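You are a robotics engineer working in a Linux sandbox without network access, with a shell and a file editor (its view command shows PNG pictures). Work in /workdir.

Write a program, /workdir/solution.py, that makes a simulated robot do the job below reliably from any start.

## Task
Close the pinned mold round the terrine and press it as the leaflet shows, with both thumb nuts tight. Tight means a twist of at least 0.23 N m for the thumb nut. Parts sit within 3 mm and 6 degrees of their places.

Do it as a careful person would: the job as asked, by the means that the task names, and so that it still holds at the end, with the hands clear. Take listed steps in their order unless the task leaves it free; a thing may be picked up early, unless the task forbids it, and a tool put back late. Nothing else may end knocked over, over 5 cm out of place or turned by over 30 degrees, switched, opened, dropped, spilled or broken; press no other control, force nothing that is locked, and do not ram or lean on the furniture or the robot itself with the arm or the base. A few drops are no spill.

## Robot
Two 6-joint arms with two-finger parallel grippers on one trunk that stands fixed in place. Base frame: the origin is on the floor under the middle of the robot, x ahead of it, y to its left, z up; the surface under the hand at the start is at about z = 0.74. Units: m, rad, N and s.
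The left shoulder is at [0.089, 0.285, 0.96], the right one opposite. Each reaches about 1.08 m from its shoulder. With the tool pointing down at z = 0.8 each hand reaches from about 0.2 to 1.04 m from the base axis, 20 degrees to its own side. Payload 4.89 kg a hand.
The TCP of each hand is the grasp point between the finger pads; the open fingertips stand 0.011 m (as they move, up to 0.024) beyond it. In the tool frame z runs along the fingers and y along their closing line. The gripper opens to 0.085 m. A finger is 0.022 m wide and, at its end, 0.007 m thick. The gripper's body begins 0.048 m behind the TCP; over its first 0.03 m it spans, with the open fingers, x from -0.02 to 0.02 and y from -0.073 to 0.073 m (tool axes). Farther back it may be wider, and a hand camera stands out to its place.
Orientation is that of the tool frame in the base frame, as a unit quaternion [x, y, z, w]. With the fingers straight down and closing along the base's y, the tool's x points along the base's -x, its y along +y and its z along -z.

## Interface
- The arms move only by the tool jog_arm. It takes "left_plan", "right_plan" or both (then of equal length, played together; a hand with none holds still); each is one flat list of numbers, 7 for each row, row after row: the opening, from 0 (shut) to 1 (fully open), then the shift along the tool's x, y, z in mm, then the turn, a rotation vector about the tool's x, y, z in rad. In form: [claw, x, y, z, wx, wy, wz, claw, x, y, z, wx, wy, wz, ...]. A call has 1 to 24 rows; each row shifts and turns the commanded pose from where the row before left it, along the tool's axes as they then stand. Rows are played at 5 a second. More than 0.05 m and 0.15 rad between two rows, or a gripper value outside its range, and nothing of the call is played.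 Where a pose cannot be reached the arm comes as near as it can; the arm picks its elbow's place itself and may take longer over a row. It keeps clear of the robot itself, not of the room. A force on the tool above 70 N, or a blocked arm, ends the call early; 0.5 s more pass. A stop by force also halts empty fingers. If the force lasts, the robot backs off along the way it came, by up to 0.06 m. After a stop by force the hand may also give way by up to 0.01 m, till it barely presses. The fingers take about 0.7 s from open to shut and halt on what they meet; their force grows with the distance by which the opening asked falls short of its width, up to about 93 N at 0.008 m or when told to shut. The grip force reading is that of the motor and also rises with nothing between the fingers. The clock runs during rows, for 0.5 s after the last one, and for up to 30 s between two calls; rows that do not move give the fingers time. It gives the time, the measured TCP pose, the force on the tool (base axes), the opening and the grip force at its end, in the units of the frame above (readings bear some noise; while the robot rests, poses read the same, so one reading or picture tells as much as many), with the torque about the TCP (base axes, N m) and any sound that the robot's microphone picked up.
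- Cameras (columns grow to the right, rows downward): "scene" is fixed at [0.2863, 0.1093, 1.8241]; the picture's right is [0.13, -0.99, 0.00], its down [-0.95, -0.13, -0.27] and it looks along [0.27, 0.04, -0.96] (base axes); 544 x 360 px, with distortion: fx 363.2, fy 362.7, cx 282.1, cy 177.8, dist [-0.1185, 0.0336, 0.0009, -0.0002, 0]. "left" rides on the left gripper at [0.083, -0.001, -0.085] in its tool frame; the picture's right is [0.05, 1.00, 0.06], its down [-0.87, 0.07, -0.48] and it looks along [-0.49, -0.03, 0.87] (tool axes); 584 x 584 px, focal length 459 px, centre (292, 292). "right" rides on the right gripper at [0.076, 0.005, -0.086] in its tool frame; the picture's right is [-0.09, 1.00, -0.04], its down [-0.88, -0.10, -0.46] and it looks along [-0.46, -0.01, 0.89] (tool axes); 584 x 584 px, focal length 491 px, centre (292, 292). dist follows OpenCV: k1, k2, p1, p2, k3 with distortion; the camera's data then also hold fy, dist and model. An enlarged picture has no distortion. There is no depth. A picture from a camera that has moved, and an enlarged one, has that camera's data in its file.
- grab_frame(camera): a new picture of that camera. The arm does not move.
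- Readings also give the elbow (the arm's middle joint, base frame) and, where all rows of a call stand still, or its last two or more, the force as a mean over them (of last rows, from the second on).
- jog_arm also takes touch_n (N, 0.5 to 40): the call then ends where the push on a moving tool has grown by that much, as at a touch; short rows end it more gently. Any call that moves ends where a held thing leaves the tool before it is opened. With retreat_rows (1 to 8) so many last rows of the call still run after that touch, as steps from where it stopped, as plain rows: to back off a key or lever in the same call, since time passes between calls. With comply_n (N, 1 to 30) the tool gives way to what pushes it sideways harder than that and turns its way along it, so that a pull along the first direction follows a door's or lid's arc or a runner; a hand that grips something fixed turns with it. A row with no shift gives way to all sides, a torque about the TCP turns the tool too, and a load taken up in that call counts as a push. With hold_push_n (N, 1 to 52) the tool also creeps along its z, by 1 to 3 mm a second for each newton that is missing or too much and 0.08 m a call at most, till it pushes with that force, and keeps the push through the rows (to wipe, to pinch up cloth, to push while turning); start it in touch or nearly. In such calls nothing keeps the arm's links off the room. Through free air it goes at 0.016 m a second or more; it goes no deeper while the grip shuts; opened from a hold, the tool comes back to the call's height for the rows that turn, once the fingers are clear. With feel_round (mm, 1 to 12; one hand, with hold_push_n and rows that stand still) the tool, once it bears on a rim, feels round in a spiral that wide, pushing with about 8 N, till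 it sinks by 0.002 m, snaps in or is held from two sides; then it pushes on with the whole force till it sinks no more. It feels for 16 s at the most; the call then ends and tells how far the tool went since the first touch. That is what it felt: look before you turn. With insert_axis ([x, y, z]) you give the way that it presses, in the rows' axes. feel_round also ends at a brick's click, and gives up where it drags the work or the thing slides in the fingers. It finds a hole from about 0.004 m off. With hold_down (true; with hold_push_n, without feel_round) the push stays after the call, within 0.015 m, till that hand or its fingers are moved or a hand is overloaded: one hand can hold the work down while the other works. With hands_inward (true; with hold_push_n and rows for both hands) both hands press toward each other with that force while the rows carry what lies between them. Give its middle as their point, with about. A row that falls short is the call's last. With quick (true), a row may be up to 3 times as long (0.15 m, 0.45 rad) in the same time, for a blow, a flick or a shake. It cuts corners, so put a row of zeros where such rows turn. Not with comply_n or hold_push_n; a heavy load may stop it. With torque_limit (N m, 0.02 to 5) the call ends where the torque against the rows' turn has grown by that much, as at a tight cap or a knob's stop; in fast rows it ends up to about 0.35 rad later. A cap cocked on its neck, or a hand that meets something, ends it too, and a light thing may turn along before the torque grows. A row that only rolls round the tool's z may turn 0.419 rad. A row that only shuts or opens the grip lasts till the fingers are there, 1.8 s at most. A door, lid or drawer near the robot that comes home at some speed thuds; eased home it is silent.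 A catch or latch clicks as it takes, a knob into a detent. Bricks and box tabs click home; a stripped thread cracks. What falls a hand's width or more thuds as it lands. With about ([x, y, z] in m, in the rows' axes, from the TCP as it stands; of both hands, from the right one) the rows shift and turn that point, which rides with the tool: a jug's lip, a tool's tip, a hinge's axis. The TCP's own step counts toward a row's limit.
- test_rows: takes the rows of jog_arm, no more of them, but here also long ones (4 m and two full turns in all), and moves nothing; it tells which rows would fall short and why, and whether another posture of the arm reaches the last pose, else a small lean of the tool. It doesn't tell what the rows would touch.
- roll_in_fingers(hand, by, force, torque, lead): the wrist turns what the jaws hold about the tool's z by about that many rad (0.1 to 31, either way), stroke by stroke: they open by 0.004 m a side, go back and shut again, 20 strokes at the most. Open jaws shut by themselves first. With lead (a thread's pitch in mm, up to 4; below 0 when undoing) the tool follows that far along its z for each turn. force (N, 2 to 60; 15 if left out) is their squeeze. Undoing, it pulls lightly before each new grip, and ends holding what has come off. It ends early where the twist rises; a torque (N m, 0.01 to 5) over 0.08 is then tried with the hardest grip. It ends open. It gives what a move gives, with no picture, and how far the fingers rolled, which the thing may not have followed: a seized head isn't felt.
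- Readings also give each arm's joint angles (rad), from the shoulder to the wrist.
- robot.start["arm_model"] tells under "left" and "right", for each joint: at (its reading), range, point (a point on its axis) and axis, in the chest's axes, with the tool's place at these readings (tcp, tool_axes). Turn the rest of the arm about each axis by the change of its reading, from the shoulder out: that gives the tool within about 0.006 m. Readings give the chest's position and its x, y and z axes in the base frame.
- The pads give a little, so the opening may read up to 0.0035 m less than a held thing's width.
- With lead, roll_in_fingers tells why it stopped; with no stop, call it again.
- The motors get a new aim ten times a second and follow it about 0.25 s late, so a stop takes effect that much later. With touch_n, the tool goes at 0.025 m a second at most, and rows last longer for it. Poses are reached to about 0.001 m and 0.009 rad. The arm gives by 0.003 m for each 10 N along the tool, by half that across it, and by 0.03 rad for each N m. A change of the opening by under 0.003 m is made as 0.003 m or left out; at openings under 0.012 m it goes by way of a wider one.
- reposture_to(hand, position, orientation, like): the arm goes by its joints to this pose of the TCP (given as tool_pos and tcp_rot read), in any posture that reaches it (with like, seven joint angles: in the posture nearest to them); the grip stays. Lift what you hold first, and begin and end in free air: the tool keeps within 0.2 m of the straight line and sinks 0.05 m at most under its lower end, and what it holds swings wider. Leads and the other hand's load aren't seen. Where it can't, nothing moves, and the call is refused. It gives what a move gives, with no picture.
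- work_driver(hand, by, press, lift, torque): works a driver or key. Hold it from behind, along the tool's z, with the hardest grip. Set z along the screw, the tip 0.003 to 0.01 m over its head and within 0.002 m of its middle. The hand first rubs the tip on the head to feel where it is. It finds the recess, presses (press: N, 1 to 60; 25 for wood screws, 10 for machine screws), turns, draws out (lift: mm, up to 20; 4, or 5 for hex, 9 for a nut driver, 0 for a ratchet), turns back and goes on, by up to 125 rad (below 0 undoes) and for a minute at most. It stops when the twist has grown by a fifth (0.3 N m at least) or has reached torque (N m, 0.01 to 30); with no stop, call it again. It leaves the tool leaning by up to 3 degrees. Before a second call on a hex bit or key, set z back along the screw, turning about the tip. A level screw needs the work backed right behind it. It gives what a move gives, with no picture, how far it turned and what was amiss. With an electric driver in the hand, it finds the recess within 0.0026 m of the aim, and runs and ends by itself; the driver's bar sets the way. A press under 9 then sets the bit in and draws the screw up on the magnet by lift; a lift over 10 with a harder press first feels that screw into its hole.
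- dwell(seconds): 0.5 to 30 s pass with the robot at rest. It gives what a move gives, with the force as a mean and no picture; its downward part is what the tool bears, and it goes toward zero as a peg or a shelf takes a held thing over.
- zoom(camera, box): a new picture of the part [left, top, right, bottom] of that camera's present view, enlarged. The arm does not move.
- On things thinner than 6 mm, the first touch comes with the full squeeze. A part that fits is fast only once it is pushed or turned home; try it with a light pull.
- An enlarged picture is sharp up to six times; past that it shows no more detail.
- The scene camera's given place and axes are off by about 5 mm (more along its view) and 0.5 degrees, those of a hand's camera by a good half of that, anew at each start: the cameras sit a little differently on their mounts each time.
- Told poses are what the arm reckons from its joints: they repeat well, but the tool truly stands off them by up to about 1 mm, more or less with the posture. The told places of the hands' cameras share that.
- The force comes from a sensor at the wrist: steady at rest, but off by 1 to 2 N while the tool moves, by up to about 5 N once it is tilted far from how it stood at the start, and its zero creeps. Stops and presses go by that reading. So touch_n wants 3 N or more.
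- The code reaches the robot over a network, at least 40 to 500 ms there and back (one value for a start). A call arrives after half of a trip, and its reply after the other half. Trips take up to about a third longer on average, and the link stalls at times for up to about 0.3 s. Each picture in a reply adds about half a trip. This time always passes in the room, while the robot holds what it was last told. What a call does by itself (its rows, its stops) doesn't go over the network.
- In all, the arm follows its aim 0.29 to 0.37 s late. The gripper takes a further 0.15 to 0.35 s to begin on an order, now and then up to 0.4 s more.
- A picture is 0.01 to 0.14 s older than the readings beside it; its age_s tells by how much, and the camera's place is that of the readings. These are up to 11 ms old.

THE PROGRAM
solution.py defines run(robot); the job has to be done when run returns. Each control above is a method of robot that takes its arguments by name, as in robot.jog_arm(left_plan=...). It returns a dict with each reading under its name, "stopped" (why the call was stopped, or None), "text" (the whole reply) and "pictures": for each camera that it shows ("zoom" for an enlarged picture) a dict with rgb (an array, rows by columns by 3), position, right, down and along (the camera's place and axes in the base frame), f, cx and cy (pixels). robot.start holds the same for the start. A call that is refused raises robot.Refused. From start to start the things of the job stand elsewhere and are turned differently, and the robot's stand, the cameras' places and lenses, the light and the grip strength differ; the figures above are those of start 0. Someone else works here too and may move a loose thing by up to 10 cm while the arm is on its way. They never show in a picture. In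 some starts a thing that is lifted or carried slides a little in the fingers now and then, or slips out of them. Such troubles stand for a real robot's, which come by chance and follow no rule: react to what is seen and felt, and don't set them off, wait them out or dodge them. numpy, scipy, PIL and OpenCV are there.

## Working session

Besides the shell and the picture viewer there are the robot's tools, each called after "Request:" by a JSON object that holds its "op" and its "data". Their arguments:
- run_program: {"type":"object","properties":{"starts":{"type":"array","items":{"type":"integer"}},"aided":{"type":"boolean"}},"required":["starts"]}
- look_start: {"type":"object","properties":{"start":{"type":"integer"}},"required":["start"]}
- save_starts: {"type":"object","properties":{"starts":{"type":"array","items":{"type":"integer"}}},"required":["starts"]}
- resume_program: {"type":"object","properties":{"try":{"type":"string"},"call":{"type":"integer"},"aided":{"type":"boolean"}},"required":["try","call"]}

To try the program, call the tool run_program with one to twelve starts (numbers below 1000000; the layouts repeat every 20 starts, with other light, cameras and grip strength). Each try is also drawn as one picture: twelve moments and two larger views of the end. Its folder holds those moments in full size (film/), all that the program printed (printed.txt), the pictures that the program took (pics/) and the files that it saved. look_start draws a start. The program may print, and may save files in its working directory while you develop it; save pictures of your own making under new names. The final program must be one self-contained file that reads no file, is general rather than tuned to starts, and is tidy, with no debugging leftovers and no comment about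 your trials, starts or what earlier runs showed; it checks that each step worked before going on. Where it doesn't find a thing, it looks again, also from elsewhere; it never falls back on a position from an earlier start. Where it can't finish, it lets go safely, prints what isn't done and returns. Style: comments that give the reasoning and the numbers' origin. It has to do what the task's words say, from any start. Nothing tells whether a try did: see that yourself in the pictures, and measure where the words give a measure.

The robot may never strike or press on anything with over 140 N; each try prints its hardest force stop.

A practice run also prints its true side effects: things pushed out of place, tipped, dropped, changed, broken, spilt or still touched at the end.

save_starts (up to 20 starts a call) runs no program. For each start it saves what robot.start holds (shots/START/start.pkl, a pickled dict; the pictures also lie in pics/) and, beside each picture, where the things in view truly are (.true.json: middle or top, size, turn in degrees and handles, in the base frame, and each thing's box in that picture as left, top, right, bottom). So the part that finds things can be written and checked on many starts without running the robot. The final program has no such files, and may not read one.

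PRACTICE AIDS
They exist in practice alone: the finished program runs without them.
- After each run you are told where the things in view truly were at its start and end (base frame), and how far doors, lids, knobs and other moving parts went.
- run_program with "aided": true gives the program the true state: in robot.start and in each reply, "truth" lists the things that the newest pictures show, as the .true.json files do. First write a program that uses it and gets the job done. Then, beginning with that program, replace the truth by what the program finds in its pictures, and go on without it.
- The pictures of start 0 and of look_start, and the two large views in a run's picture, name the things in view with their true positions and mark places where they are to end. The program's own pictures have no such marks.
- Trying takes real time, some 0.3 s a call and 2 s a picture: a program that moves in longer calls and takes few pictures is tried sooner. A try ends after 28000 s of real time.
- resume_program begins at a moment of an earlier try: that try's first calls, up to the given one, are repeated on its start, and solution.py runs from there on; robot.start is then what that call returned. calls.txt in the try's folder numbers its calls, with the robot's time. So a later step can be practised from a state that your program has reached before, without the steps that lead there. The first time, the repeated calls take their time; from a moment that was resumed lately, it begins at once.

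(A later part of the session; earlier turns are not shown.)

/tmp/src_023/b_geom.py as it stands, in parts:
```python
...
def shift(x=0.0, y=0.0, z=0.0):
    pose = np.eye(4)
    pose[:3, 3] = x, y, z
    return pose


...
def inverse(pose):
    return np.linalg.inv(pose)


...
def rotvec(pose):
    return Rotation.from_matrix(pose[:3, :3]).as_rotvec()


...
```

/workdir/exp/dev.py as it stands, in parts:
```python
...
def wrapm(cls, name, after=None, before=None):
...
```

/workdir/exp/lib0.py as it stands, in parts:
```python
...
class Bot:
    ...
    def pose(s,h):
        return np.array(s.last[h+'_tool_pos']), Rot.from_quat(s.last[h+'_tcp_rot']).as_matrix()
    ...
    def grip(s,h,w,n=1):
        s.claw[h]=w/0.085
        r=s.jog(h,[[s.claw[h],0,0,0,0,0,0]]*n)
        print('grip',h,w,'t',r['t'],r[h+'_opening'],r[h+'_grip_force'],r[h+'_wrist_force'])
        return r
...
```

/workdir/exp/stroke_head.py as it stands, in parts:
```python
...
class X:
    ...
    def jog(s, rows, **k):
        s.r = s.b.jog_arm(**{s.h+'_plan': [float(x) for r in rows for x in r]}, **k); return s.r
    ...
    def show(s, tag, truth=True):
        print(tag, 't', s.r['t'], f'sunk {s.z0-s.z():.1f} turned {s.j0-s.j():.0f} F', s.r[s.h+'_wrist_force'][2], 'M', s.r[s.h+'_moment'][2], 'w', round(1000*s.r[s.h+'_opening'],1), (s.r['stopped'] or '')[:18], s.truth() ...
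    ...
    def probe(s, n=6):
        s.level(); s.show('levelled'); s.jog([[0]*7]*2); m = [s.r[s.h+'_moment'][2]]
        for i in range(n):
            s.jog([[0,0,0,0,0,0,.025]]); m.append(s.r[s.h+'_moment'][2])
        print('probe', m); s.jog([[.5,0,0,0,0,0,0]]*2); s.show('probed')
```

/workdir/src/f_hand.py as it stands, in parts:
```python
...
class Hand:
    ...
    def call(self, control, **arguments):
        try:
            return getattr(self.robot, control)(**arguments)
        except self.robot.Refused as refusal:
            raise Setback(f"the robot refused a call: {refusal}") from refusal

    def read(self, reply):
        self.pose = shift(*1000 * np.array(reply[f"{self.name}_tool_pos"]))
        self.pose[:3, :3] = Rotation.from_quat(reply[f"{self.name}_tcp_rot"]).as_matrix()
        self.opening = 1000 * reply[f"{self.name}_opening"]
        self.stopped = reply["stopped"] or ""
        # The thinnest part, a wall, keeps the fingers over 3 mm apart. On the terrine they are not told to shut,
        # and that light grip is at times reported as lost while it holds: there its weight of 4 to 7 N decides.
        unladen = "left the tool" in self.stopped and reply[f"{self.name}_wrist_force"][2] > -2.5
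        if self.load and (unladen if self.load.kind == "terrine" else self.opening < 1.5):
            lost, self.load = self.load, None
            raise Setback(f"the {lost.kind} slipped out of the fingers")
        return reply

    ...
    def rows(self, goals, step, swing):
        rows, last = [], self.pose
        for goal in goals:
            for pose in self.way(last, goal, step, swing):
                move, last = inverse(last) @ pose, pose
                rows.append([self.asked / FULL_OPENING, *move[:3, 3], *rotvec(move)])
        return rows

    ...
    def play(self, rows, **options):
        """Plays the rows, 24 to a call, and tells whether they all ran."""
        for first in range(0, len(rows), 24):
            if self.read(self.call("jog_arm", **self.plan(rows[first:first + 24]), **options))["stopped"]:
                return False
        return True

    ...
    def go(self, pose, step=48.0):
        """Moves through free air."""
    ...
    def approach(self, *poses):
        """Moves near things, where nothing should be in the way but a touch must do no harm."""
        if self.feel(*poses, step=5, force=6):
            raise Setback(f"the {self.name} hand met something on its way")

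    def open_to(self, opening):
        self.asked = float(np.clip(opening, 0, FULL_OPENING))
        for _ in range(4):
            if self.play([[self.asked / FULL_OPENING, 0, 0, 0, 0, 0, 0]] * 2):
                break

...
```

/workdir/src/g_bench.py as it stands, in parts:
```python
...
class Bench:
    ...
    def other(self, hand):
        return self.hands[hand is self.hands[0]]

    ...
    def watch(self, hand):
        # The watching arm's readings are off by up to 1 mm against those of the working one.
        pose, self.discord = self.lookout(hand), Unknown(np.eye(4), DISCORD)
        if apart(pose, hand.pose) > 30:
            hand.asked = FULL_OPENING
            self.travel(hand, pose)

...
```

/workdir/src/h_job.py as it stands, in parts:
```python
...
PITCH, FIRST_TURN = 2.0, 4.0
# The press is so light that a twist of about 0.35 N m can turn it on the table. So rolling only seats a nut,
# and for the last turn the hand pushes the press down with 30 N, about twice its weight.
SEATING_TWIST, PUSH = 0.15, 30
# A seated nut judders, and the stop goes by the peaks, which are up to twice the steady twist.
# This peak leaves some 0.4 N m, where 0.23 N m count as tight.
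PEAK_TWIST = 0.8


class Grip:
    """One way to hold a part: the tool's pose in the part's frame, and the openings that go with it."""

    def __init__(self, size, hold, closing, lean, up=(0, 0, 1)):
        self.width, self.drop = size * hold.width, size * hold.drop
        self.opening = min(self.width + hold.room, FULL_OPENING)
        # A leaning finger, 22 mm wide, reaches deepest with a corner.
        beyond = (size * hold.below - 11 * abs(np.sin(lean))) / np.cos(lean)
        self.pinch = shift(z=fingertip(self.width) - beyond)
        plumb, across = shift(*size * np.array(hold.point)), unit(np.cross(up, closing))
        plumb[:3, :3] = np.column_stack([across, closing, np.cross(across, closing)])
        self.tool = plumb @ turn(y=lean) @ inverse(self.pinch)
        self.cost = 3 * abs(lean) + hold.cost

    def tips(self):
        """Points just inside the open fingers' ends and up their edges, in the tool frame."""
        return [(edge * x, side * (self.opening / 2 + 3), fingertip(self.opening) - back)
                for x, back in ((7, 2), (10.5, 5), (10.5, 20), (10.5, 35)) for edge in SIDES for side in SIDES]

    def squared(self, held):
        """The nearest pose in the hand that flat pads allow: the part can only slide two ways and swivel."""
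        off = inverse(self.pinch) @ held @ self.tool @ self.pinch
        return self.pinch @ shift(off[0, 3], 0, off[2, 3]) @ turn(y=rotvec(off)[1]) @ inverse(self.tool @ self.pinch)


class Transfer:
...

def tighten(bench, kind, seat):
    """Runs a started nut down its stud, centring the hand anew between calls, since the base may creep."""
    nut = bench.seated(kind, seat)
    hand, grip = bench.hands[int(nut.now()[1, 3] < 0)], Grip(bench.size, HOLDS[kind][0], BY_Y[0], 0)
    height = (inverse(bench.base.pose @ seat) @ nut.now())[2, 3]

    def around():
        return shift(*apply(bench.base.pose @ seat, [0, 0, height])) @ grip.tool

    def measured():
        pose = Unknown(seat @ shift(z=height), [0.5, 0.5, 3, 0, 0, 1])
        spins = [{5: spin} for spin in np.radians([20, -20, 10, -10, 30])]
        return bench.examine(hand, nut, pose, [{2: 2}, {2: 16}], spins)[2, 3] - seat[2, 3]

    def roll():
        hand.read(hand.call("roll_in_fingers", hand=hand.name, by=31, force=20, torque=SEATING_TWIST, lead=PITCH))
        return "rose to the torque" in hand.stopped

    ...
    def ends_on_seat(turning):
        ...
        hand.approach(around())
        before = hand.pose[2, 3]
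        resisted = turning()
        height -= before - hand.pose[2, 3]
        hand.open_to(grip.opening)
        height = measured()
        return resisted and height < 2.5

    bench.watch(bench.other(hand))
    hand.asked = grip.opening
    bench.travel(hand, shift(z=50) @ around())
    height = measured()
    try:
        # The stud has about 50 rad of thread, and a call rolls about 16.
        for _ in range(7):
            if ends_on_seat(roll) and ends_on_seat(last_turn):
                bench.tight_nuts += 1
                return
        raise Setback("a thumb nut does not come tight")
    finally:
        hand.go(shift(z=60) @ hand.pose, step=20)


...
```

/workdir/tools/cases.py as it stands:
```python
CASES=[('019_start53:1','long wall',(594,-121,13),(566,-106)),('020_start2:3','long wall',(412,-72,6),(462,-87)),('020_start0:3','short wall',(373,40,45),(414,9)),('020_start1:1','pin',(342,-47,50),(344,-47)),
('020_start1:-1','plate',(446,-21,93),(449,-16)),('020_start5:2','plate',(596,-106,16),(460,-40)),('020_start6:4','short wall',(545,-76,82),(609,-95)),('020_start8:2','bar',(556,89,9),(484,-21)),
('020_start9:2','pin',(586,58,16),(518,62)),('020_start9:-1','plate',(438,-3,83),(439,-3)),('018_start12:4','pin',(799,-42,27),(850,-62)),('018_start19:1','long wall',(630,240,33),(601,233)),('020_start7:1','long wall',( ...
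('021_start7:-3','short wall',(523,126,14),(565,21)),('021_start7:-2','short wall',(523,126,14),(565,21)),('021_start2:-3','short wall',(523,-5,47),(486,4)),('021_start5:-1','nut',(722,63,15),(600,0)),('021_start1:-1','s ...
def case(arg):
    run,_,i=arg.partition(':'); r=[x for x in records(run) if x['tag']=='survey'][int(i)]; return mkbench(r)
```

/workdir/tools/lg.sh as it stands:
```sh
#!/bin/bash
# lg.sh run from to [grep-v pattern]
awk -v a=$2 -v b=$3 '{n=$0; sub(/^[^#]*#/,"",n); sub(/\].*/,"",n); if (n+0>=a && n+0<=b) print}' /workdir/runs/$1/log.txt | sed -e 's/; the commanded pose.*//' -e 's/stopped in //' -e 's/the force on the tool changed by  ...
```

```bash
cd /workdir
cat exp/stroke_head.py - > solution.py <<'E'
def run(robot):
    x = X(robot, 'right'); x.show('start')
    x.jog([[0]*7]*6 + [[0]*6+[.07]]*18, hold_push_n=30, torque_limit=.8); x.show('pushed stroke', False)
    x.probe()
    for i in range(1):
        x.jog([[0]*7]*6 + [[0]*6+[.07]]*10, hold_push_n=15, torque_limit=1.0); x.show('light stroke', False)
        x.probe()
E
```

```text
(no output)
```

Request:
{"op": "resume_program", "data": {"try": "034_start91", "call": 439, "aided": true}}

```text
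start 91: the program ran to its end; ended at 1034 s after 28 calls; force stops 0; side effects: the hand isn't clear of press nut0; picture: runs/039_start91/film.png
truly, at the start (base frame, m): terrine press base middle [0.571, 0.022, 0.806], turned -99.0 degrees; pork terrine middle [0.435, -0.086, 0.762], turned -79.0 degrees; long mold wall middle [0.537, 0.271, 0.769], turned -74.0 degrees; long mold wall middle [0.619, 0.283, 0.769], turned -95.0 degrees; short mold wall middle [0.663, 0.335, 0.769], turned 0.0 degrees; short mold wall middle [0.678, 0.219, 0.769], turned -113.0 degrees; mold pin middle [0.758, 0.082, 0.786], turned -106.0 degrees; mold pin middle [0.748, 0.045, 0.786], turned -106.0 degrees; mold pin middle [0.738, 0.009, 0.786], turned -106.0 degrees; mold pin middle [0.727, -0.027, 0.786], turned -106.0 degrees; pressing plate middle [0.642, -0.389, 0.757], turned -97.0 degrees; press bar middle [0.669, 0.026, 0.745], turned -91.0 degrees; press spacer middle [0.83, -0.295, 0.745], turned 128.0 degrees; press spacer middle [0.78, -0.194, 0.745], turned -105.0 degrees; thumb nut middle [0.77, 0.187, 0.747], turned -85.0 degrees; thumb nut middle [0.811, 0.254, 0.747], turned -124.0 degrees
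truly, at the end (base frame, m): terrine press base middle [0.57, 0.022, 0.806], turned -99.0 degrees; long mold wall middle [0.539, 0.027, 0.778], turned -99.0 degrees; long mold wall middle [0.602, 0.018, 0.778], turned -98.0 degrees; short mold wall middle [0.557, -0.066, 0.778], turned -99.0 degrees; short mold wall middle [0.584, 0.11, 0.778], turned 82.0 degrees; mold pin middle [0.553, 0.117, 0.784], turned -130.0 degrees; mold pin middle [0.524, -0.063, 0.784], turned -158.0 degrees; mold pin middle [0.588, -0.073, 0.784], turned -102.0 degrees; pressing plate middle [0.57, 0.022, 0.818], turned -98.0 degrees; press bar middle [0.57, 0.022, 0.841], turned -99.0 degrees; press spacer middle [0.552, -0.097, 0.853], turned 150.0 degrees; press spacer middle [0.588, 0.14, 0.853], turned -83.0 degrees; thumb nut middle [0.552, -0.096, 0.866], turned 175.0 degrees; thumb nut middle [0.589, 0.14, 0.866], turned 178.0 degrees; small yellow board middle [0.543, -0.292, 0.743], turned -100.0 degrees; pin holder middle [0.742, 0.028, 0.755], turned -106.0 degrees
start t 994.8 sunk 0.0 turned 0 F 1.0 M 0.0 w 42.0   base -99.0  nut -160.0
pushed stroke t 1001.6 sunk 13.7 turned 55 F 3.0 M -0.34 w 29.6 stopped in row 21  
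levelled t 1004.2 sunk 0.7 turned 54 F 0.4 M 0.0 w 42.4   base -99.0  nut -174.0
probe [-0.01, 0.35, 0.32, 0.36, 0.35, 0.3, 0.25]
probed t 1013.0 sunk 0.8 turned 63 F 0.7 M 0.0 w 42.4   base -99.0  nut -175.0
light stroke t 1019.0 sunk 4.2 turned 103 F 13.2 M 0.24 w 29.6  
levelled t 1023.5 sunk -0.8 turned 103 F 0.7 M 0.0 w 42.4   base -99.0  nut 176.0
probe [-0.04, 0.29, 0.29, 0.35, 0.4, 0.41, 0.43]
probed t 1033.4 sunk -0.3 turned 111 F 0.4 M 0.0 w 43.2   base -99.0  nut 175.0
```

```bash
cd /workdir; ls runs/032_start71 runs/031_start71; grep -rih "side effect" runs/03[0-3]_start71 --include=*.txt --include=*.json | cut -c1-300 | head; head -c 1500 runs/032_start71/printed.txt
```

```text
runs/031_start71:
calls.txt
film
film.png
pics
printed.txt
solution.py

runs/032_start71:
calls.txt
film
film.png
pics
printed.txt
solution.py
['t: 1368.4', 'fingers rolled: 9.268', 'strokes: 6', 'stopped: the twist at the wrist rose to the torque asked for'] (291.0, -99.0)
['t: 1396.9', 'fingers rolled: 1.065', 'strokes: 3', 'stopped: the twist at the wrist rose to the torque asked for'] (284.0, -98.0)
['t: 1424.2', 'fingers rolled: 1.117', 'strokes: 3', 'stopped: the twist at the wrist rose to the torque asked for'] (270.0, -99.0)
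['t: 1459.8', 'fingers rolled: 0.663', 'strokes: 2', 'stopped: the twist at the wrist rose to the torque asked for'] (285.0, -98.0)
['t: 1487.2', 'fingers rolled: 1.065', 'strokes: 3', 'stopped: the twist at the wrist rose to the torque asked for'] (280.0, -98.0)
['t: 1513.4', 'fingers rolled: 0.663', 'strokes: 2', 'stopped: the twist at the wrist rose to the torque asked for'] (297.0, -98.0)
['t: 1540.3', 'fingers rolled: 1.361', 'strokes: 3', 'stopped: the twist at the wrist rose to the torque asked for'] (285.0, -98.0)
  OWN 0.1 0.35 0 0.08 [-0.7, 0.6, 1.1] stopped in row 8 (left hand): the torque grew by the amount asked; the commanded pose is n [-0.1, -0.1] (281.0, -98.0)
['t: 1588.4', 'fingers rolled: 1.222', 'strokes: 3', 'stopped: the twist at the wrist rose to the torque asked for'] (290.0, -98.0)
  OWN 0.05 0.35 0 0.23 [-4.3, -0.2, 6.2] stopped in row 11 (left hand): the torque grew by the amount asked; the commanded pose is  [-0.5, -0.5] (278.0, -99.0)
['t: 1629.4', 'fingers rolled: 1.065', 'strokes: 3', 'stopped: the twist at the wrist rose to the torque asked for'] (282.0, -
```

```bash
cd /workdir; cp -r src /tmp/src_034; python3 - <<'E'
p='/workdir/src/h_job.py'; s=open(p).read()
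a=s.index("# The press is so light that"); b=s.index("\n\nclass Grip")
s=s[:a]+'''# The press is so light that a twist of about 0.35 N m can turn it on the table. So rolling only seats a nut,
# and for the last turn the hand pushes the press down with 20 N, more than its weight.
SEATING_TWIST, PUSH = 0.15, 20
# A seated nut judders, and the stop goes by the peaks, which are up to twice the steady twist.
PEAK_TWIST = 0.8
# The task's 0.23 N m, and 0.05 for the scatter of a reading.
TIGHT_TWIST = 0.28
'''+s[b:]
a=s.index("    def roll():"); b=s.index("    bench.watch(bench.other(hand))\n    hand.asked = grip.opening")
s=s[:a]+'''    def rolls_onto_seat():
        nonlocal height
        hand.approach(around())
        before = hand.pose[2, 3]
        hand.read(hand.call("roll_in_fingers", hand=hand.name, by=31, force=20, torque=SEATING_TWIST, lead=PITCH))
        resisted = "rose to the torque" in hand.stopped
        height -= before - hand.pose[2, 3]
        hand.open_to(grip.opening)
        height = measured()
        return resisted and height < 2.5

    def comes_tight():
        hand.approach(around())
        # The fingers shut within the call, so that the twist is counted from a quiet reading; a second builds up the push.
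        hand.play([[0] * 7] * 6 + [[0] * 6 + [0.07]] * 18, hold_push_n=PUSH, torque_limit=PEAK_TWIST)
        # Under the push the pads may creep down the nut until they rub on the bar. So the twist that counts is read in a new grip.
        level = shift(z=around()[2, 3] - hand.pose[2, 3]) @ hand.pose
        hand.open_to(grip.opening)
        hand.go(shift(z=10) @ level)
        hand.approach(level)
        tight = resists(hand)
        hand.open_to(grip.opening)
        return tight

'''+s[b:]
s=s.replace("if ends_on_seat(roll) and ends_on_seat(last_turn):","if rolls_onto_seat() and comes_tight():")
s=s.replace('''def tighten(bench, kind, seat):''','''def resists(hand):
    """Grips a nut and nudges it on, by 0.2 rad at the most, until two readings have shown the twist of a tight one."""
    zero, firm = hand.twist, 0
    hand.open_to(0)
    for _ in range(8):
        hand.play([[0] * 6 + [0.025]])
        firm += hand.twist - zero >= TIGHT_TWIST
        if firm == 2:
            return True
    return False


def tighten(bench, kind, seat):''')
open(p,'w').write(s)
p='/workdir/src/f_hand.py'; s=open(p).read()
s=s.replace('''        self.opening = 1000 * reply[f"{self.name}_opening"]
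''','''        self.opening, self.twist = 1000 * reply[f"{self.name}_opening"], reply[f"{self.name}_moment"][2]
''')
open(p,'w').write(s)
E
cat > exp/twist.py <<'E'

# ---- log only: the last turn and the twist readings of the check
def _tw(s, r, b, rows, **k):
    if 'torque_limit' in k:
        d = inverse(b) @ s.pose
        print(f'turn {rotvec(d)[2]:.2f} sunk {d[2, 3]:.0f}', 'stop' if s.stopped else 'full', end=' ')
    elif len(rows) == 1 and rows[0][6] == 0.025: print(s.twist, end=' ')
wrapm(Hand, 'play', _tw, lambda s, *a, **k: s.pose)
_resists = resists
def resists(hand):
    r = _resists(hand); print(r); return r
E
sed -n '80,140p' exp/dev.py | grep -n -i "tighten" ; tools/build.sh exp/dev.py exp/twist.py; cat tools/build.sh; python3 -m py_compile solution.py && sed -n '/^def resists/,/^def remaining/p' src/h_job.py
```

```text
29:_tighten = tighten
30:def tighten(bench, kind, seat):
31:    DEV['goal'] = seat; log('TIGHTEN'); return _tighten(bench, kind, seat)
1867 solution.py
#!/bin/bash
# build.sh [overlay files...]
cd /workdir && cat src/*.py "$@" > solution.py && python3 -m py_compile solution.py && wc -l solution.py
def resists(hand):
    """Grips a nut and nudges it on, by 0.2 rad at the most, until two readings have shown the twist of a tight one."""
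    zero, firm = hand.twist, 0
    hand.open_to(0)
    for _ in range(8):
        hand.play([[0] * 6 + [0.025]])
        firm += hand.twist - zero >= TIGHT_TWIST
        if firm == 2:
            return True
    return False


def tighten(bench, kind, seat):
    """Runs a started nut down its stud, centring the hand anew between calls, since the base may creep."""
    nut = bench.seated(kind, seat)
    hand, grip = bench.hands[int(nut.now()[1, 3] < 0)], Grip(bench.size, HOLDS[kind][0], BY_Y[0], 0)
    height = (inverse(bench.base.pose @ seat) @ nut.now())[2, 3]

    def around():
        return shift(*apply(bench.base.pose @ seat, [0, 0, height])) @ grip.tool

    def measured():
        pose = Unknown(seat @ shift(z=height), [0.5, 0.5, 3, 0, 0, 1])
        spins = [{5: spin} for spin in np.radians([20, -20, 10, -10, 30])]
        return bench.examine(hand, nut, pose, [{2: 2}, {2: 16}], spins)[2, 3] - seat[2, 3]

    def rolls_onto_seat():
        nonlocal height
        hand.approach(around())
        before = hand.pose[2, 3]
        hand.read(hand.call("roll_in_fingers", hand=hand.name, by=31, force=20, torque=SEATING_TWIST, lead=PITCH))
        resisted = "rose to the torque" in hand.stopped
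        height -= before - hand.pose[2, 3]
        hand.open_to(grip.opening)
        height = measured()
        return resisted and height < 2.5

    def comes_tight():
        hand.approach(around())
        # The fingers shut within the call, so that the twist is counted from a quiet reading; a second builds up the push.
        hand.play([[0] * 7] * 6 + [[0] * 6 + [0.07]] * 18, hold_push_n=PUSH, torque_limit=PEAK_TWIST)
        # Under the push the pads may creep down the nut until they rub on the bar. So the twist that counts is read in a new grip.
        level = shift(z=around()[2, 3] - hand.pose[2, 3]) @ hand.pose
        hand.open_to(grip.opening)
        hand.go(shift(z=10) @ level)
        hand.approach(level)
        tight = resists(hand)
        hand.open_to(grip.opening)
        return tight

    bench.watch(bench.other(hand))
    hand.asked = grip.opening
    bench.travel(hand, shift(z=50) @ around())
    height = measured()
    try:
        # The stud has about 50 rad of thread, and a call rolls about 16.
        for _ in range(7):
            if rolls_onto_seat() and comes_tight():
                bench.tight_nuts += 1
                return
        raise Setback("a thumb nut does not come tight")
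    finally:
        hand.go(shift(z=60) @ hand.pose, step=20)


def remaining(bench):
```

Request:
{"op": "run_program", "data": {"starts": [71,102,111,107,76,80,81,84]}}

```text
start 71: the program ran to its end; ended at 1238 s after 460 calls; force stops 0; side effects: none; picture: runs/040_start71/film.png
truly, at the start (base frame, m): terrine press base middle [0.571, 0.022, 0.806], turned -99.0 degrees; pork terrine middle [0.435, -0.086, 0.762], turned -79.0 degrees; long mold wall middle [0.537, 0.271, 0.769], turned -74.0 degrees; long mold wall middle [0.619, 0.283, 0.769], turned -95.0 degrees; short mold wall middle [0.663, 0.335, 0.769], turned 0.0 degrees; short mold wall middle [0.678, 0.219, 0.769], turned -113.0 degrees; mold pin middle [0.758, 0.082, 0.786], turned -106.0 degrees; mold pin middle [0.748, 0.045, 0.786], turned -106.0 degrees; mold pin middle [0.738, 0.009, 0.786], turned -106.0 degrees; mold pin middle [0.727, -0.027, 0.786], turned -106.0 degrees; pressing plate middle [0.642, -0.389, 0.757], turned -97.0 degrees; press bar middle [0.669, 0.026, 0.745], turned -91.0 degrees; press spacer middle [0.83, -0.295, 0.745], turned 128.0 degrees; press spacer middle [0.78, -0.194, 0.745], turned -105.0 degrees; thumb nut middle [0.77, 0.187, 0.747], turned -85.0 degrees; thumb nut middle [0.811, 0.254, 0.747], turned -124.0 degrees
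truly, at the end (base frame, m): terrine press base middle [0.572, 0.019, 0.806], turned -101.0 degrees; long mold wall middle [0.54, 0.026, 0.778], turned -101.0 degrees; long mold wall middle [0.604, 0.013, 0.778], turned -101.0 degrees; short mold wall middle [0.555, -0.068, 0.778], turned -101.0 degrees; short mold wall middle [0.589, 0.107, 0.778], turned 79.0 degrees; mold pin middle [0.523, -0.064, 0.784], turned -101.0 degrees; mold pin middle [0.621, 0.103, 0.784], turned -69.0 degrees; mold pin middle [0.558, 0.115, 0.784], turned -161.0 degrees; mold pin middle [0.586, -0.076, 0.784], turned -161.0 degrees; pressing plate middle [0.571, 0.019, 0.818], turned -101.0 degrees; press bar middle [0.572, 0.019, 0.841], turned -101.0 degrees; press spacer middle [0.55, -0.098, 0.853], turned -154.0 degrees; press spacer middle [0.595, 0.138, 0.853], turned -85.0 degrees; thumb nut middle [0.549, -0.098, 0.866], turned 156.0 degrees; thumb nut middle [0.594, 0.137, 0.866], turned 162.0 degrees; small yellow board middle [0.543, -0.292, 0.743], turned -100.0 degrees
turn 0.56 sunk 0 stop 0.75 0.83 True
turn 0.52 sunk 1 stop 0.04 0.66 0.49 True
The mold is closed and pressed, and both thumb nuts are tight.
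time 1237.3 calls 460

start 102: the program ran to its end; ended at 1238 s after 520 calls; force stops 0; side effects: none; picture: runs/040_start102/film.png
truly, at the start (base frame, m): terrine press base middle [0.493, -0.095, 0.815], turned -104.0 degrees; pork terrine middle [0.554, -0.38, 0.77], turned -68.0 degrees; long mold wall middle [0.563, 0.183, 0.776], turned -73.0 degrees; long mold wall middle [0.713, 0.174, 0.776], turned -106.0 degrees; short mold wall middle [0.993, 0.097, 0.776], turned -170.0 degrees; short mold wall middle [0.732, -0.009, 0.776], turned 60.0 degrees; mold pin middle [0.901, -0.092, 0.794], turned -121.0 degrees; mold pin middle [0.881, -0.124, 0.794], turned -121.0 degrees; mold pin middle [0.861, -0.157, 0.794], turned -121.0 degrees; mold pin middle [0.842, -0.189, 0.794], turned -121.0 degrees; pressing plate middle [0.823, -0.518, 0.765], turned 109.0 degrees; press bar middle [0.788, -0.138, 0.752], turned -106.0 degrees; press spacer middle [0.708, -0.139, 0.752], turned -31.0 degrees; press spacer middle [0.746, 0.099, 0.752], turned 19.0 degrees; thumb nut middle [0.651, -0.175, 0.755], turned -138.0 degrees; thumb nut middle [0.746, 0.146, 0.755], turned 6.0 degrees
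truly, at the end (base frame, m): terrine press base middle [0.493, -0.098, 0.815], turned -106.0 degrees; long mold wall middle [0.461, -0.088, 0.786], turned -106.0 degrees; long mold wall middle [0.524, -0.106, 0.786], turned -106.0 degrees; short mold wall middle [0.468, -0.184, 0.786], turned -106.0 degrees; short mold wall middle [0.517, -0.01, 0.786], turned 75.0 degrees; mold pin middle [0.437, -0.177, 0.792], turned -136.0 degrees; mold pin middle [0.486, 0.001, 0.792], turned -105.0 degrees; mold pin middle [0.499, -0.195, 0.792], turned -107.0 degrees; pressing plate middle [0.493, -0.097, 0.826], turned 74.0 degrees; press bar middle [0.493, -0.097, 0.85], turned -105.0 degrees; press spacer middle [0.46, -0.214, 0.862], turned -47.0 degrees; press spacer middle [0.525, 0.02, 0.862], turned -27.0 degrees; thumb nut middle [0.525, 0.02, 0.876], turned -80.0 degrees; thumb nut middle [0.46, -0.215, 0.876], turned 45.0 degrees; small yellow board middle [0.658, -0.426, 0.751], turned -92.0 degrees
turn 0.44 sunk 1 stop 0.59 0.78 True
turn 0.54 sunk 2 stop 0.64 0.8 True
The mold is closed and pressed, and both thumb nuts are tight.
time 1238.1 calls 520

start 111: the program ran to its end; ended at 1406 s after 607 calls; force stops 0; side effects: none; picture: runs/040_start111/film.png
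truly, at the start (base frame, m): terrine press base middle [0.571, 0.022, 0.806], turned -99.0 degrees; pork terrine middle [0.435, -0.086, 0.762], turned -79.0 degrees; long mold wall middle [0.537, 0.271, 0.769], turned -74.0 degrees; long mold wall middle [0.619, 0.283, 0.769], turned -95.0 degrees; short mold wall middle [0.663, 0.335, 0.769], turned 0.0 degrees; short mold wall middle [0.678, 0.219, 0.769], turned -113.0 degrees; mold pin middle [0.758, 0.082, 0.786], turned -106.0 degrees; mold pin middle [0.748, 0.045, 0.786], turned -106.0 degrees; mold pin middle [0.738, 0.009, 0.786], turned -106.0 degrees; mold pin middle [0.727, -0.027, 0.786], turned -106.0 degrees; pressing plate middle [0.642, -0.389, 0.757], turned -97.0 degrees; press bar middle [0.669, 0.026, 0.745], turned -91.0 degrees; press spacer middle [0.83, -0.295, 0.745], turned 128.0 degrees; press spacer middle [0.78, -0.194, 0.745], turned -105.0 degrees; thumb nut middle [0.77, 0.187, 0.747], turned -85.0 degrees; thumb nut middle [0.811, 0.254, 0.747], turned -124.0 degrees
truly, at the end (base frame, m): terrine press base middle [0.571, 0.022, 0.806], turned -99.0 degrees; pork terrine middle [0.57, 0.022, 0.777], turned -98.0 degrees; long mold wall middle [0.539, 0.027, 0.778], turned -99.0 degrees; long mold wall middle [0.603, 0.017, 0.778], turned -98.0 degrees; short mold wall middle [0.557, -0.066, 0.778], turned -98.0 degrees; short mold wall middle [0.584, 0.11, 0.778], turned 82.0 degrees; mold pin middle [0.525, -0.064, 0.784], turned -129.0 degrees; mold pin middle [0.616, 0.107, 0.784], turned -98.0 degrees; mold pin middle [0.553, 0.117, 0.784], turned 172.0 degrees; mold pin middle [0.589, -0.073, 0.784], turned 173.0 degrees; pressing plate middle [0.571, 0.021, 0.818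], turned -99.0 degrees; press bar middle [0.571, 0.022, 0.841], turned -99.0 degrees; press spacer middle [0.553, -0.096, 0.853], turned -119.0 degrees; press spacer middle [0.588, 0.14, 0.853], turned -82.0 degrees; thumb nut middle [0.553, -0.097, 0.866], turned 166.0 degrees; thumb nut middle [0.589, 0.14, 0.866], turned 164.0 degrees
Setback: the terrine is not where it was
Setback: the spacer slipped out of the fingers
turn 0.48 sunk 1 stop 0.46 0.22 0.72 True
turn 0.43 sunk 1 stop 0.59 0.62 True
The mold is closed and pressed, and both thumb nuts are tight.
time 1406.3 calls 607

start 107: the program ran to its end; ended at 1172 s after 466 calls; force stops 0; side effects: none; picture: runs/040_start107/film.png
truly, at the start (base frame, m): terrine press base middle [0.478, 0.06, 0.807], turned 169.0 degrees; pork terrine middle [0.574, -0.195, 0.765], turned -139.0 degrees; long mold wall middle [0.577, 0.282, 0.765], turned -97.0 degrees; long mold wall middle [0.629, 0.35, 0.765], turned -76.0 degrees; short mold wall middle [0.401, 0.244, 0.765], turned -7.0 degrees; short mold wall middle [0.755, 0.29, 0.765], turned -53.0 degrees; mold pin middle [0.793, 0.088, 0.784], turned -91.0 degrees; mold pin middle [0.791, 0.045, 0.784], turned -91.0 degrees; mold pin middle [0.79, 0.003, 0.784], turned -91.0 degrees; mold pin middle [0.789, -0.039, 0.784], turned -91.0 degrees; pressing plate middle [0.757, -0.281, 0.752], turned -97.0 degrees; press bar middle [0.696, -0.004, 0.739], turned -74.0 degrees; press spacer middle [0.702, 0.234, 0.739], turned 15.0 degrees; press spacer middle [0.796, -0.166, 0.739], turned 175.0 degrees; thumb nut middle [0.826, 0.344, 0.741], turned -143.0 degrees; thumb nut middle [0.904, -0.32, 0.741], turned -118.0 degrees
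truly, at the end (base frame, m): terrine press base middle [0.479, 0.06, 0.807], turned 169.0 degrees; long mold wall middle [0.473, 0.025, 0.776], turned 169.0 degrees; long mold wall middle [0.486, 0.096, 0.776], turned 169.0 degrees; short mold wall middle [0.577, 0.041, 0.776], turned -11.0 degrees; short mold wall middle [0.382, 0.08, 0.776], turned 169.0 degrees; mold pin middle [0.373, 0.045, 0.782], turned -132.0 degrees; mold pin middle [0.386, 0.115, 0.782], turned -100.0 degrees; mold pin middle [0.586, 0.076, 0.782], turned -70.0 degrees; mold pin middle [0.573, 0.006, 0.782], turned -102.0 degrees; pressing plate middle [0.48, 0.06, 0.82], turned -11.0 degrees; press bar middle [0.479, 0.06, 0.847], turned 169.0 degrees; press spacer middle [0.348, 0.086, 0.859], turned -26.0 degrees; press spacer middle [0.611, 0.035, 0.859], turned -167.0 degrees; thumb nut middle [0.348, 0.086, 0.874], turned 83.0 degrees; thumb nut middle [0.611, 0.034, 0.874], turned 158.0 degrees; small yellow board middle [0.59, -0.245, 0.736], turned -77.0 degrees
turn 0.37 sunk 0 stop -0.05 0.33 -0.03 0.92 True
turn 0.26 sunk 1 stop 0.57 0.84 True
The mold is closed and pressed, and both thumb nuts are tight.
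time 1171.6 calls 466

start 76: the program ran to its end; ended at 1089 s after 447 calls; force stops 0; side effects: none; picture: runs/040_start76/film.png
truly, at the start (base frame, m): terrine press base middle [0.471, 0.054, 0.813], turned -9.0 degrees; pork terrine middle [0.502, -0.289, 0.775], turned -91.0 degrees; long mold wall middle [0.469, 0.347, 0.774], turned -88.0 degrees; long mold wall middle [0.558, 0.446, 0.774], turned -122.0 degrees; short mold wall middle [0.579, 0.185, 0.774], turned 89.0 degrees; short mold wall middle [0.744, 0.396, 0.774], turned 138.0 degrees; mold pin middle [0.783, 0.293, 0.791], turned -70.0 degrees; mold pin middle [0.798, 0.257, 0.791], turned -70.0 degrees; mold pin middle [0.811, 0.22, 0.791], turned -70.0 degrees; mold pin middle [0.824, 0.184, 0.791], turned -70.0 degrees; pressing plate middle [0.739, -0.147, 0.762], turned -57.0 degrees; press bar middle [0.743, 0.131, 0.75], turned -81.0 degrees; press spacer middle [0.854, -0.036, 0.75], turned 158.0 degrees; press spacer middle [0.653, 0.218, 0.75], turned -4.0 degrees; thumb nut middle [0.663, -0.006, 0.752], turned -34.0 degrees; thumb nut middle [0.648, 0.382, 0.752], turned 98.0 degrees
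truly, at the end (base frame, m): terrine press base middle [0.47, 0.057, 0.813], turned -9.0 degrees; long mold wall middle [0.476, 0.09, 0.784], turned 171.0 degrees; long mold wall middle [0.465, 0.024, 0.784], turned 171.0 degrees; short mold wall middle [0.561, 0.043, 0.784], turned -9.0 degrees; short mold wall middle [0.38, 0.071, 0.784], turned 172.0 degrees; mold pin middle [0.383, 0.104, 0.789], turned -99.0 degrees; mold pin middle [0.568, 0.075, 0.789], turned -68.0 degrees; mold pin middle [0.373, 0.039, 0.789], turned -69.0 degrees; mold pin middle [0.559, 0.01, 0.789], turned -129.0 degrees; pressing plate middle [0.471, 0.057, 0.825], turned -8.0 degrees; press bar middle [0.471, 0.056, 0.849], turned -9.0 degrees; press spacer middle [0.593, 0.038, 0.861], turned 179.0 degrees; press spacer middle [0.348, 0.076, 0.861], turned -44.0 degrees; thumb nut middle [0.593, 0.038, 0.875], turned -176.0 degrees; thumb nut middle [0.348, 0.076, 0.875], turned 160.0 degrees; small yellow board middle [0.5, -0.189, 0.748], turned -54.0 degrees
turn 0.63 sunk 1 stop 0.34 0.67 True
turn 0.41 sunk 0 stop 0.73 0.75 True
The mold is closed and pressed, and both thumb nuts are tight.
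time 1089.2 calls 447

start 80: the program ran to its end; ended at 1655 s after 922 calls; force stops 0; side effects: none; picture: runs/040_start80/film.png
truly, at the start (base frame, m): terrine press base middle [0.47, 0.104, 0.814], turned -139.0 degrees; pork terrine middle [0.623, -0.177, 0.77], turned 174.0 degrees; long mold wall middle [0.57, 0.409, 0.772], turned -79.0 degrees; long mold wall middle [0.609, 0.431, 0.772], turned -79.0 degrees; short mold wall middle [0.766, 0.391, 0.772], turned -98.0 degrees; short mold wall middle [0.501, 0.404, 0.772], turned -146.0 degrees; mold pin middle [0.825, 0.207, 0.791], turned -88.0 degrees; mold pin middle [0.827, 0.165, 0.791], turned -88.0 degrees; mold pin middle [0.829, 0.123, 0.791], turned -88.0 degrees; mold pin middle [0.831, 0.081, 0.791], turned -88.0 degrees; pressing plate middle [0.819, -0.198, 0.76], turned -78.0 degrees; press bar middle [0.717, 0.192, 0.746], turned -87.0 degrees; press spacer middle [0.777, -0.032, 0.746], turned 130.0 degrees; press spacer middle [0.949, -0.171, 0.746], turned -94.0 degrees; thumb nut middle [0.718, -0.071, 0.749], turned -112.0 degrees; thumb nut middle [0.8, 0.435, 0.749], turned -102.0 degrees
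truly, at the end (base frame, m): terrine press base middle [0.47, 0.104, 0.814], turned -139.0 degrees; long mold wall middle [0.494, 0.077, 0.783], turned -139.0 degrees; long mold wall middle [0.447, 0.131, 0.783], turned -139.0 degrees; short mold wall middle [0.395, 0.039, 0.783], turned -139.0 degrees; short mold wall middle [0.545, 0.169, 0.783], turned 41.0 degrees; mold pin middle [0.524, 0.197, 0.789], turned -79.0 degrees; pressing plate middle [0.47, 0.105, 0.827], turned 41.0 degrees; press bar middle [0.471, 0.105, 0.853], turned -139.0 degrees; press spacer middle [0.571, 0.192, 0.866], turned 141.0 degrees; press spacer middle [1.013, -0.148, 0.746], turned -95.0 degrees; thumb nut middle [0.718, -0.071, 0.749], turned -112.0 degrees; thumb nut middle [0.8, 0.435, 0.749], turned -102.0 degrees; small yellow board middle [0.693, -0.311, 0.744], turned -69.0 degrees
Setback: the spacer is not where it was
Setback: no spacer was found that a hand can get at
Setback: no spacer was found that a hand can get at
Setback: no spacer was found that a hand can get at
Setback: no spacer was found that a hand can get at
Setback: no spacer was found that a hand can get at
Not done: fit spacer, fit nut, fit nut, tighten nut, tighten nut
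time 1654.5 calls 922

start 81: the program ran to its end; ended at 1248 s after 465 calls; force stops 0; side effects: none; picture: runs/040_start81/film.png
truly, at the start (base frame, m): terrine press base middle [0.447, -0.017, 0.825], turned 177.0 degrees; pork terrine middle [0.769, -0.442, 0.775], turned -14.0 degrees; long mold wall middle [0.517, 0.284, 0.782], turned -106.0 degrees; long mold wall middle [0.622, 0.218, 0.782], turned -93.0 degrees; short mold wall middle [0.833, 0.277, 0.782], turned -145.0 degrees; short mold wall middle [0.697, 0.227, 0.782], turned -60.0 degrees; mold pin middle [0.784, -0.022, 0.801], turned -93.0 degrees; mold pin middle [0.782, -0.065, 0.801], turned -93.0 degrees; mold pin middle [0.78, -0.108, 0.801], turned -93.0 degrees; mold pin middle [0.778, -0.15, 0.801], turned -93.0 degrees; pressing plate middle [0.447, -0.264, 0.777], turned -50.0 degrees; press bar middle [0.695, -0.002, 0.755], turned -95.0 degrees; press spacer middle [0.608, -0.139, 0.755], turned -114.0 degrees; press spacer middle [0.687, -0.277, 0.755], turned -53.0 degrees; thumb nut middle [0.769, -0.309, 0.758], turned 20.0 degrees; thumb nut middle [0.448, 0.162, 0.758], turned -69.0 degrees
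truly, at the end (base frame, m): terrine press base middle [0.447, -0.018, 0.825], turned 177.0 degrees; long mold wall middle [0.445, -0.054, 0.793], turned 177.0 degrees; long mold wall middle [0.449, 0.019, 0.793], turned 177.0 degrees; short mold wall middle [0.346, -0.013, 0.793], turned 177.0 degrees; short mold wall middle [0.548, -0.024, 0.793], turned -3.0 degrees; mold pin middle [0.552, 0.013, 0.799], turned -62.0 degrees; mold pin middle [0.347, 0.024, 0.799], turned -62.0 degrees; mold pin middle [0.548, -0.06, 0.799], turned -122.0 degrees; mold pin middle [0.342, -0.048, 0.799], turned -62.0 degrees; pressing plate middle [0.447, -0.017, 0.838], turned -3.0 degrees; press bar middle [0.447, -0.017, 0.865], turned -3.0 degrees; press spacer middle [0.311, -0.01, 0.877], turned -87.0 degrees; press spacer middle [0.583, -0.024, 0.877], turned -25.0 degrees; thumb nut middle [0.311, -0.01, 0.893], turned -43.0 degrees; thumb nut middle [0.583, -0.025, 0.893], turned -104.0 degrees; small yellow board middle [0.463, -0.342, 0.753], turned -81.0 degrees
turn 0.29 sunk 0 stop 0.75 0.65 True
turn 0.31 sunk 0 stop 0.17 0.46 0.41 True
The mold is closed and pressed, and both thumb nuts are tight.
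time 1247.5 calls 465

start 84: the program ran to its end; ended at 1113 s after 452 calls; force stops 0; side effects: none; picture: runs/040_start84/film.png
truly, at the start (base frame, m): terrine press base middle [0.457, 0.057, 0.805], turned -152.0 degrees; pork terrine middle [0.492, -0.161, 0.767], turned 133.0 degrees; long mold wall middle [0.503, 0.345, 0.767], turned -43.0 degrees; long mold wall middle [0.649, 0.322, 0.767], turned -95.0 degrees; short mold wall middle [0.691, 0.303, 0.767], turned 8.0 degrees; short mold wall middle [0.833, 0.4, 0.767], turned 87.0 degrees; mold pin middle [0.794, 0.083, 0.784], turned -88.0 degrees; mold pin middle [0.795, 0.045, 0.784], turned -88.0 degrees; mold pin middle [0.796, 0.007, 0.784], turned -88.0 degrees; mold pin middle [0.797, -0.031, 0.784], turned -88.0 degrees; pressing plate middle [0.704, -0.318, 0.755], turned -100.0 degrees; press bar middle [0.638, 0.05, 0.743], turned -82.0 degrees; press spacer middle [0.693, 0.041, 0.743], turned -99.0 degrees; press spacer middle [0.778, -0.089, 0.743], turned -84.0 degrees; thumb nut middle [0.737, 0.237, 0.745], turned 73.0 degrees; thumb nut middle [0.897, -0.286, 0.745], turned 50.0 degrees
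truly, at the end (base frame, m): terrine press base middle [0.456, 0.054, 0.805], turned -152.0 degrees; long mold wall middle [0.441, 0.083, 0.776], turned -152.0 degrees; long mold wall middle [0.471, 0.025, 0.776], turned -152.0 degrees; short mold wall middle [0.376, 0.013, 0.776], turned -152.0 degrees; short mold wall middle [0.536, 0.095, 0.776], turned 28.0 degrees; mold pin middle [0.522, 0.125, 0.782], turned -153.0 degrees; mold pin middle [0.39, -0.017, 0.782], turned -153.0 degrees; mold pin middle [0.552, 0.068, 0.782], turned -92.0 degrees; mold pin middle [0.359, 0.04, 0.782], turned -62.0 degrees; pressing plate middle [0.456, 0.054, 0.816], turned 28.0 degrees; press bar middle [0.455, 0.054, 0.84], turned -152.0 degrees; press spacer middle [0.563, 0.111, 0.851], turned -133.0 degrees; press spacer middle [0.35, -0.002, 0.851], turned -56.0 degrees; thumb nut middle [0.562, 0.111, 0.865], turned -21.0 degrees; thumb nut middle [0.349, -0.002, 0.865], turned 32.0 degrees; small yellow board middle [0.545, -0.207, 0.741], turned -51.0 degrees
turn 0.45 sunk 0 stop -0.12 0.3 0.54 True
turn 0.41 sunk 0 stop 0.41 0.73 True
The mold is closed and pressed, and both thumb nuts are tight.
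time 1112.9 calls 452
```

```bash
cd /workdir; grep -n "SETBACK" runs/040_start80/log.txt | head -3; n=$(grep -m1 "SETBACK" runs/040_start80/log.txt | sed 's/^[^#]*#//; s/\].*//'); tools/lg.sh 040_start80 $((n-12)) $((n+130)) " go " | cut -c1-330 | head -40; cat tools/cs.py | head -40; cat tools/rv.py | head -20
```

```text
277:[ 675.3 #328] SETBACK the spacer is not where it was
345:[ 858.5 #448] SETBACK no spacer was found that a hand can get at
410:[1046.8 #566] SETBACK no spacer was found that a hand can get at
[#316] feel l [570 192 911] err [-0 0.1 0.7] [-1 1 2] F [0.8 0.1 0.2] w 22.8 
[#317] feel l [570 192 886] err [-0 0.2 6.1] [-1 1 2] F [0.3 -0.7 1.5] w 22.8 TOUCH
[#317] lowered (0, 0) [0.17 1.11]
[#318] open_to 30.1 -> 30.5 F [0.6 -0.7 0.6]
[#321] INSPECT spacer dbase [0.3 -0 0.2] [-0 0 1] dpart [0 -0.4 0.7] [4 1 -0] OFF [-0 -0.3 0.7] [4 3 2] sp98:0.90 ba122:0.87 sp51:0.84 ba447:0.76 [0.78, 0.78, 0.78, 0.78, 0.87]
[#322] CHOOSE spacer [949 -171 740] right lean 10 at [-4 0 28] goal [-133 0 120]
[#324] confirm spacer [-0.7 0.1 0.7] [0 -0 0] z 1.7 sp68:0.93
[#327] feel r [944 -171 793] err [-1.1 0.2 0.5] [2 2 2] F [0.2 -0.8 0.8] w 35.5 
[#328] SETBACK the spacer is not where it was
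[#328] confirm spacer [-0.4 0 0.9] [0 -0 0] z 2.6 sp68:0.94 sp129:0.05
[#329] open_to 42.5 -> 42.5 F [0.1 -0.5 0.7]
[#389] SURVEY 4 loose 3264 clutter cpu 21 rack[827 144 0] nut[718 -72 1] nut[799 435 0] space[1013 -149 1]
[#448] SURVEY 4 loose 3327 clutter cpu 20 rack[827 145 0] nut[719 -71 0] nut[799 435 0] space[1013 -149 1]
[#448] SETBACK no spacer was found that a hand can get at
"""Offline find_parts + planning on the saved surveys with lost parts."""
exec(open('/workdir/tools/off.py').read()); exec(open('/workdir/tools/cases.py').read())
def d(B,T):
    if T is None: return 'None'
    take,put=T.part.pose@T.grip.tool,B.base.pose@T.goal@T.grip.tool; pts=B.obstacles(T.part)
    return f"{T.hand.name[0]}{np.degrees(tilt_of(take@DOWN)):.0f}>{np.degrees(tilt_of(put@DOWN)):.0f} at{(T.grip.tool@T.grip.pinch)[:3,3].round().astype(int)} c{T.hand.crowding(take,T.grip.opening,pts)}"
def plan(B,kind):
    n=sum(b.kind==kind for b in B.placed); seat=B.sized(SEATS[kind][n]); s=''
    for p in B.parts(kind):
        if sits_in(B.base.pose@seat,p,p.pose): return 'seated'
    meetings=[inverse(B.base.pose)@shift(520,0,B.table+300)@turn(z=y) for y in YAWS]
    fallen=[p for p in B.parts(kind) if tilt_of(p.pose)>1 and kind not in SQUAT]
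    T=choose(B,fallen,meetings[:12//(SYMMETRY[kind] or 12)],spare=True)
    if T:
        p=T.part; old=p.pose; s='give '+d(B,T); p.pose=B.base.pose@T.goal; T.hand.pose=p.pose@T.grip.tool; T.hand.opening=T.grip.width; B.giver=T.hand
        s+=' then '+d(B,choose(B,[p],[seat])); B.giver=None; p.pose=old; return s
    T=choose(B,B.parts(kind),[seat])
    if T: return f'direct {T.part.middle()[:2].round()} '+d(B,T)
    if not B.parts(kind): return 'nothing'
    rests=[turn(y=0.5)]*(kind in SQUAT)+FALLEN.get(kind,[])[:2]
    poses=[UPRIGHT]+[turn(z=yaw)@B.parts(kind)[0].resting(rest).pose for rest in rests for yaw in YAWS[::3]]
    places=[inverse(B.base.pose)@place@pose for place in B.bare_places(kind) for pose in poses]
    T=choose(B,B.parts(kind),places,spare=True)
    return f'detour {len(places)} '+d(B,T)+(f' tilt {np.degrees(tilt_of(T.goal)):.0f}' if T else '')
def solved(i):
    arg,kind,true,drop=CASES[i]; B,views=case(arg)
    run,_,j=arg.partition(':'); R=[x for x in records(run) if x['tag']=='survey']
    B.stands=[p[:2,3] for k,p in R[0]['loose']]+[B.base.pose[:2,3]]
    B.loose=[p for p in B.loose if p.kind!=kind or any(k==kind and norm(q[:2,3]-p.pose[:2,3])<10 for k,q in R[0]['loose'])]
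    B.stray=Body(kind,B.shapes[kind],shift(*drop,B.table+150))
    B.first_views=[mkview(v,[h for h in B.hands if h.name==v['h']][0]) for v in R[0]['views'][:24:2]]
    B.find_parts(views[:24:2]+views[24:]); return B,views[:24]
if __name__=='__main__' and sys.argv[0].endswith('cs.py'):
  for i in map(int,sys.argv[1:]):
    arg,kind,true,drop=CASES[i]; t0=time.process_time(); B,views=solved(i); t1=time.process_time(); B.find_clutter(views)
    p=B.loose[-1]; m=p.middle()-[0,0,B.table]; t2=time.process_time()
    print(i,arg,kind,true,'->',p.kind[:5],m.round(),f'tilt {np.degrees(tilt_of(p.pose)):.0f}',len(B.loose)+len(B.placed),f'{t1-t0:.0f}s |',plan(B,kind),f'{time.process_time()-t2:.0f}s',flush=True)
def cached(i):
    f=f'/tmp/case{i}.pkl'
    if not os.path.exists(f):
exec(open('/workdir/tools/off.py').read())
rows=[]
for n in sys.argv[2:]:
    r=[x for x in records(sys.argv[1]) if x['n']==int(n)][0]; B,views=mkbench(r); k,P=r['bodies'][0]; b=Body(k,B.shapes[k],P); ims=[]
    for v in views:
        L=outlines([v],[b,B.base],B.placed+[views[0].hand.body(views[0].tool,views[0].opening)]); im=draw(v,L,4); c=v.project(P[:3,3])*4; h=int(4*28*v.focal/norm(v.now()[:3,3]-P[:3,3]))
        ims.append(cv2.resize(cv2.getRectSubPix(im,(2*h,2*h),tuple(c)),(450,450),interpolation=cv2.INTER_AREA))
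    rows.append(np.hstack(ims))
cv2.imwrite('/workdir/v/a.png',np.hstack(rows))
```

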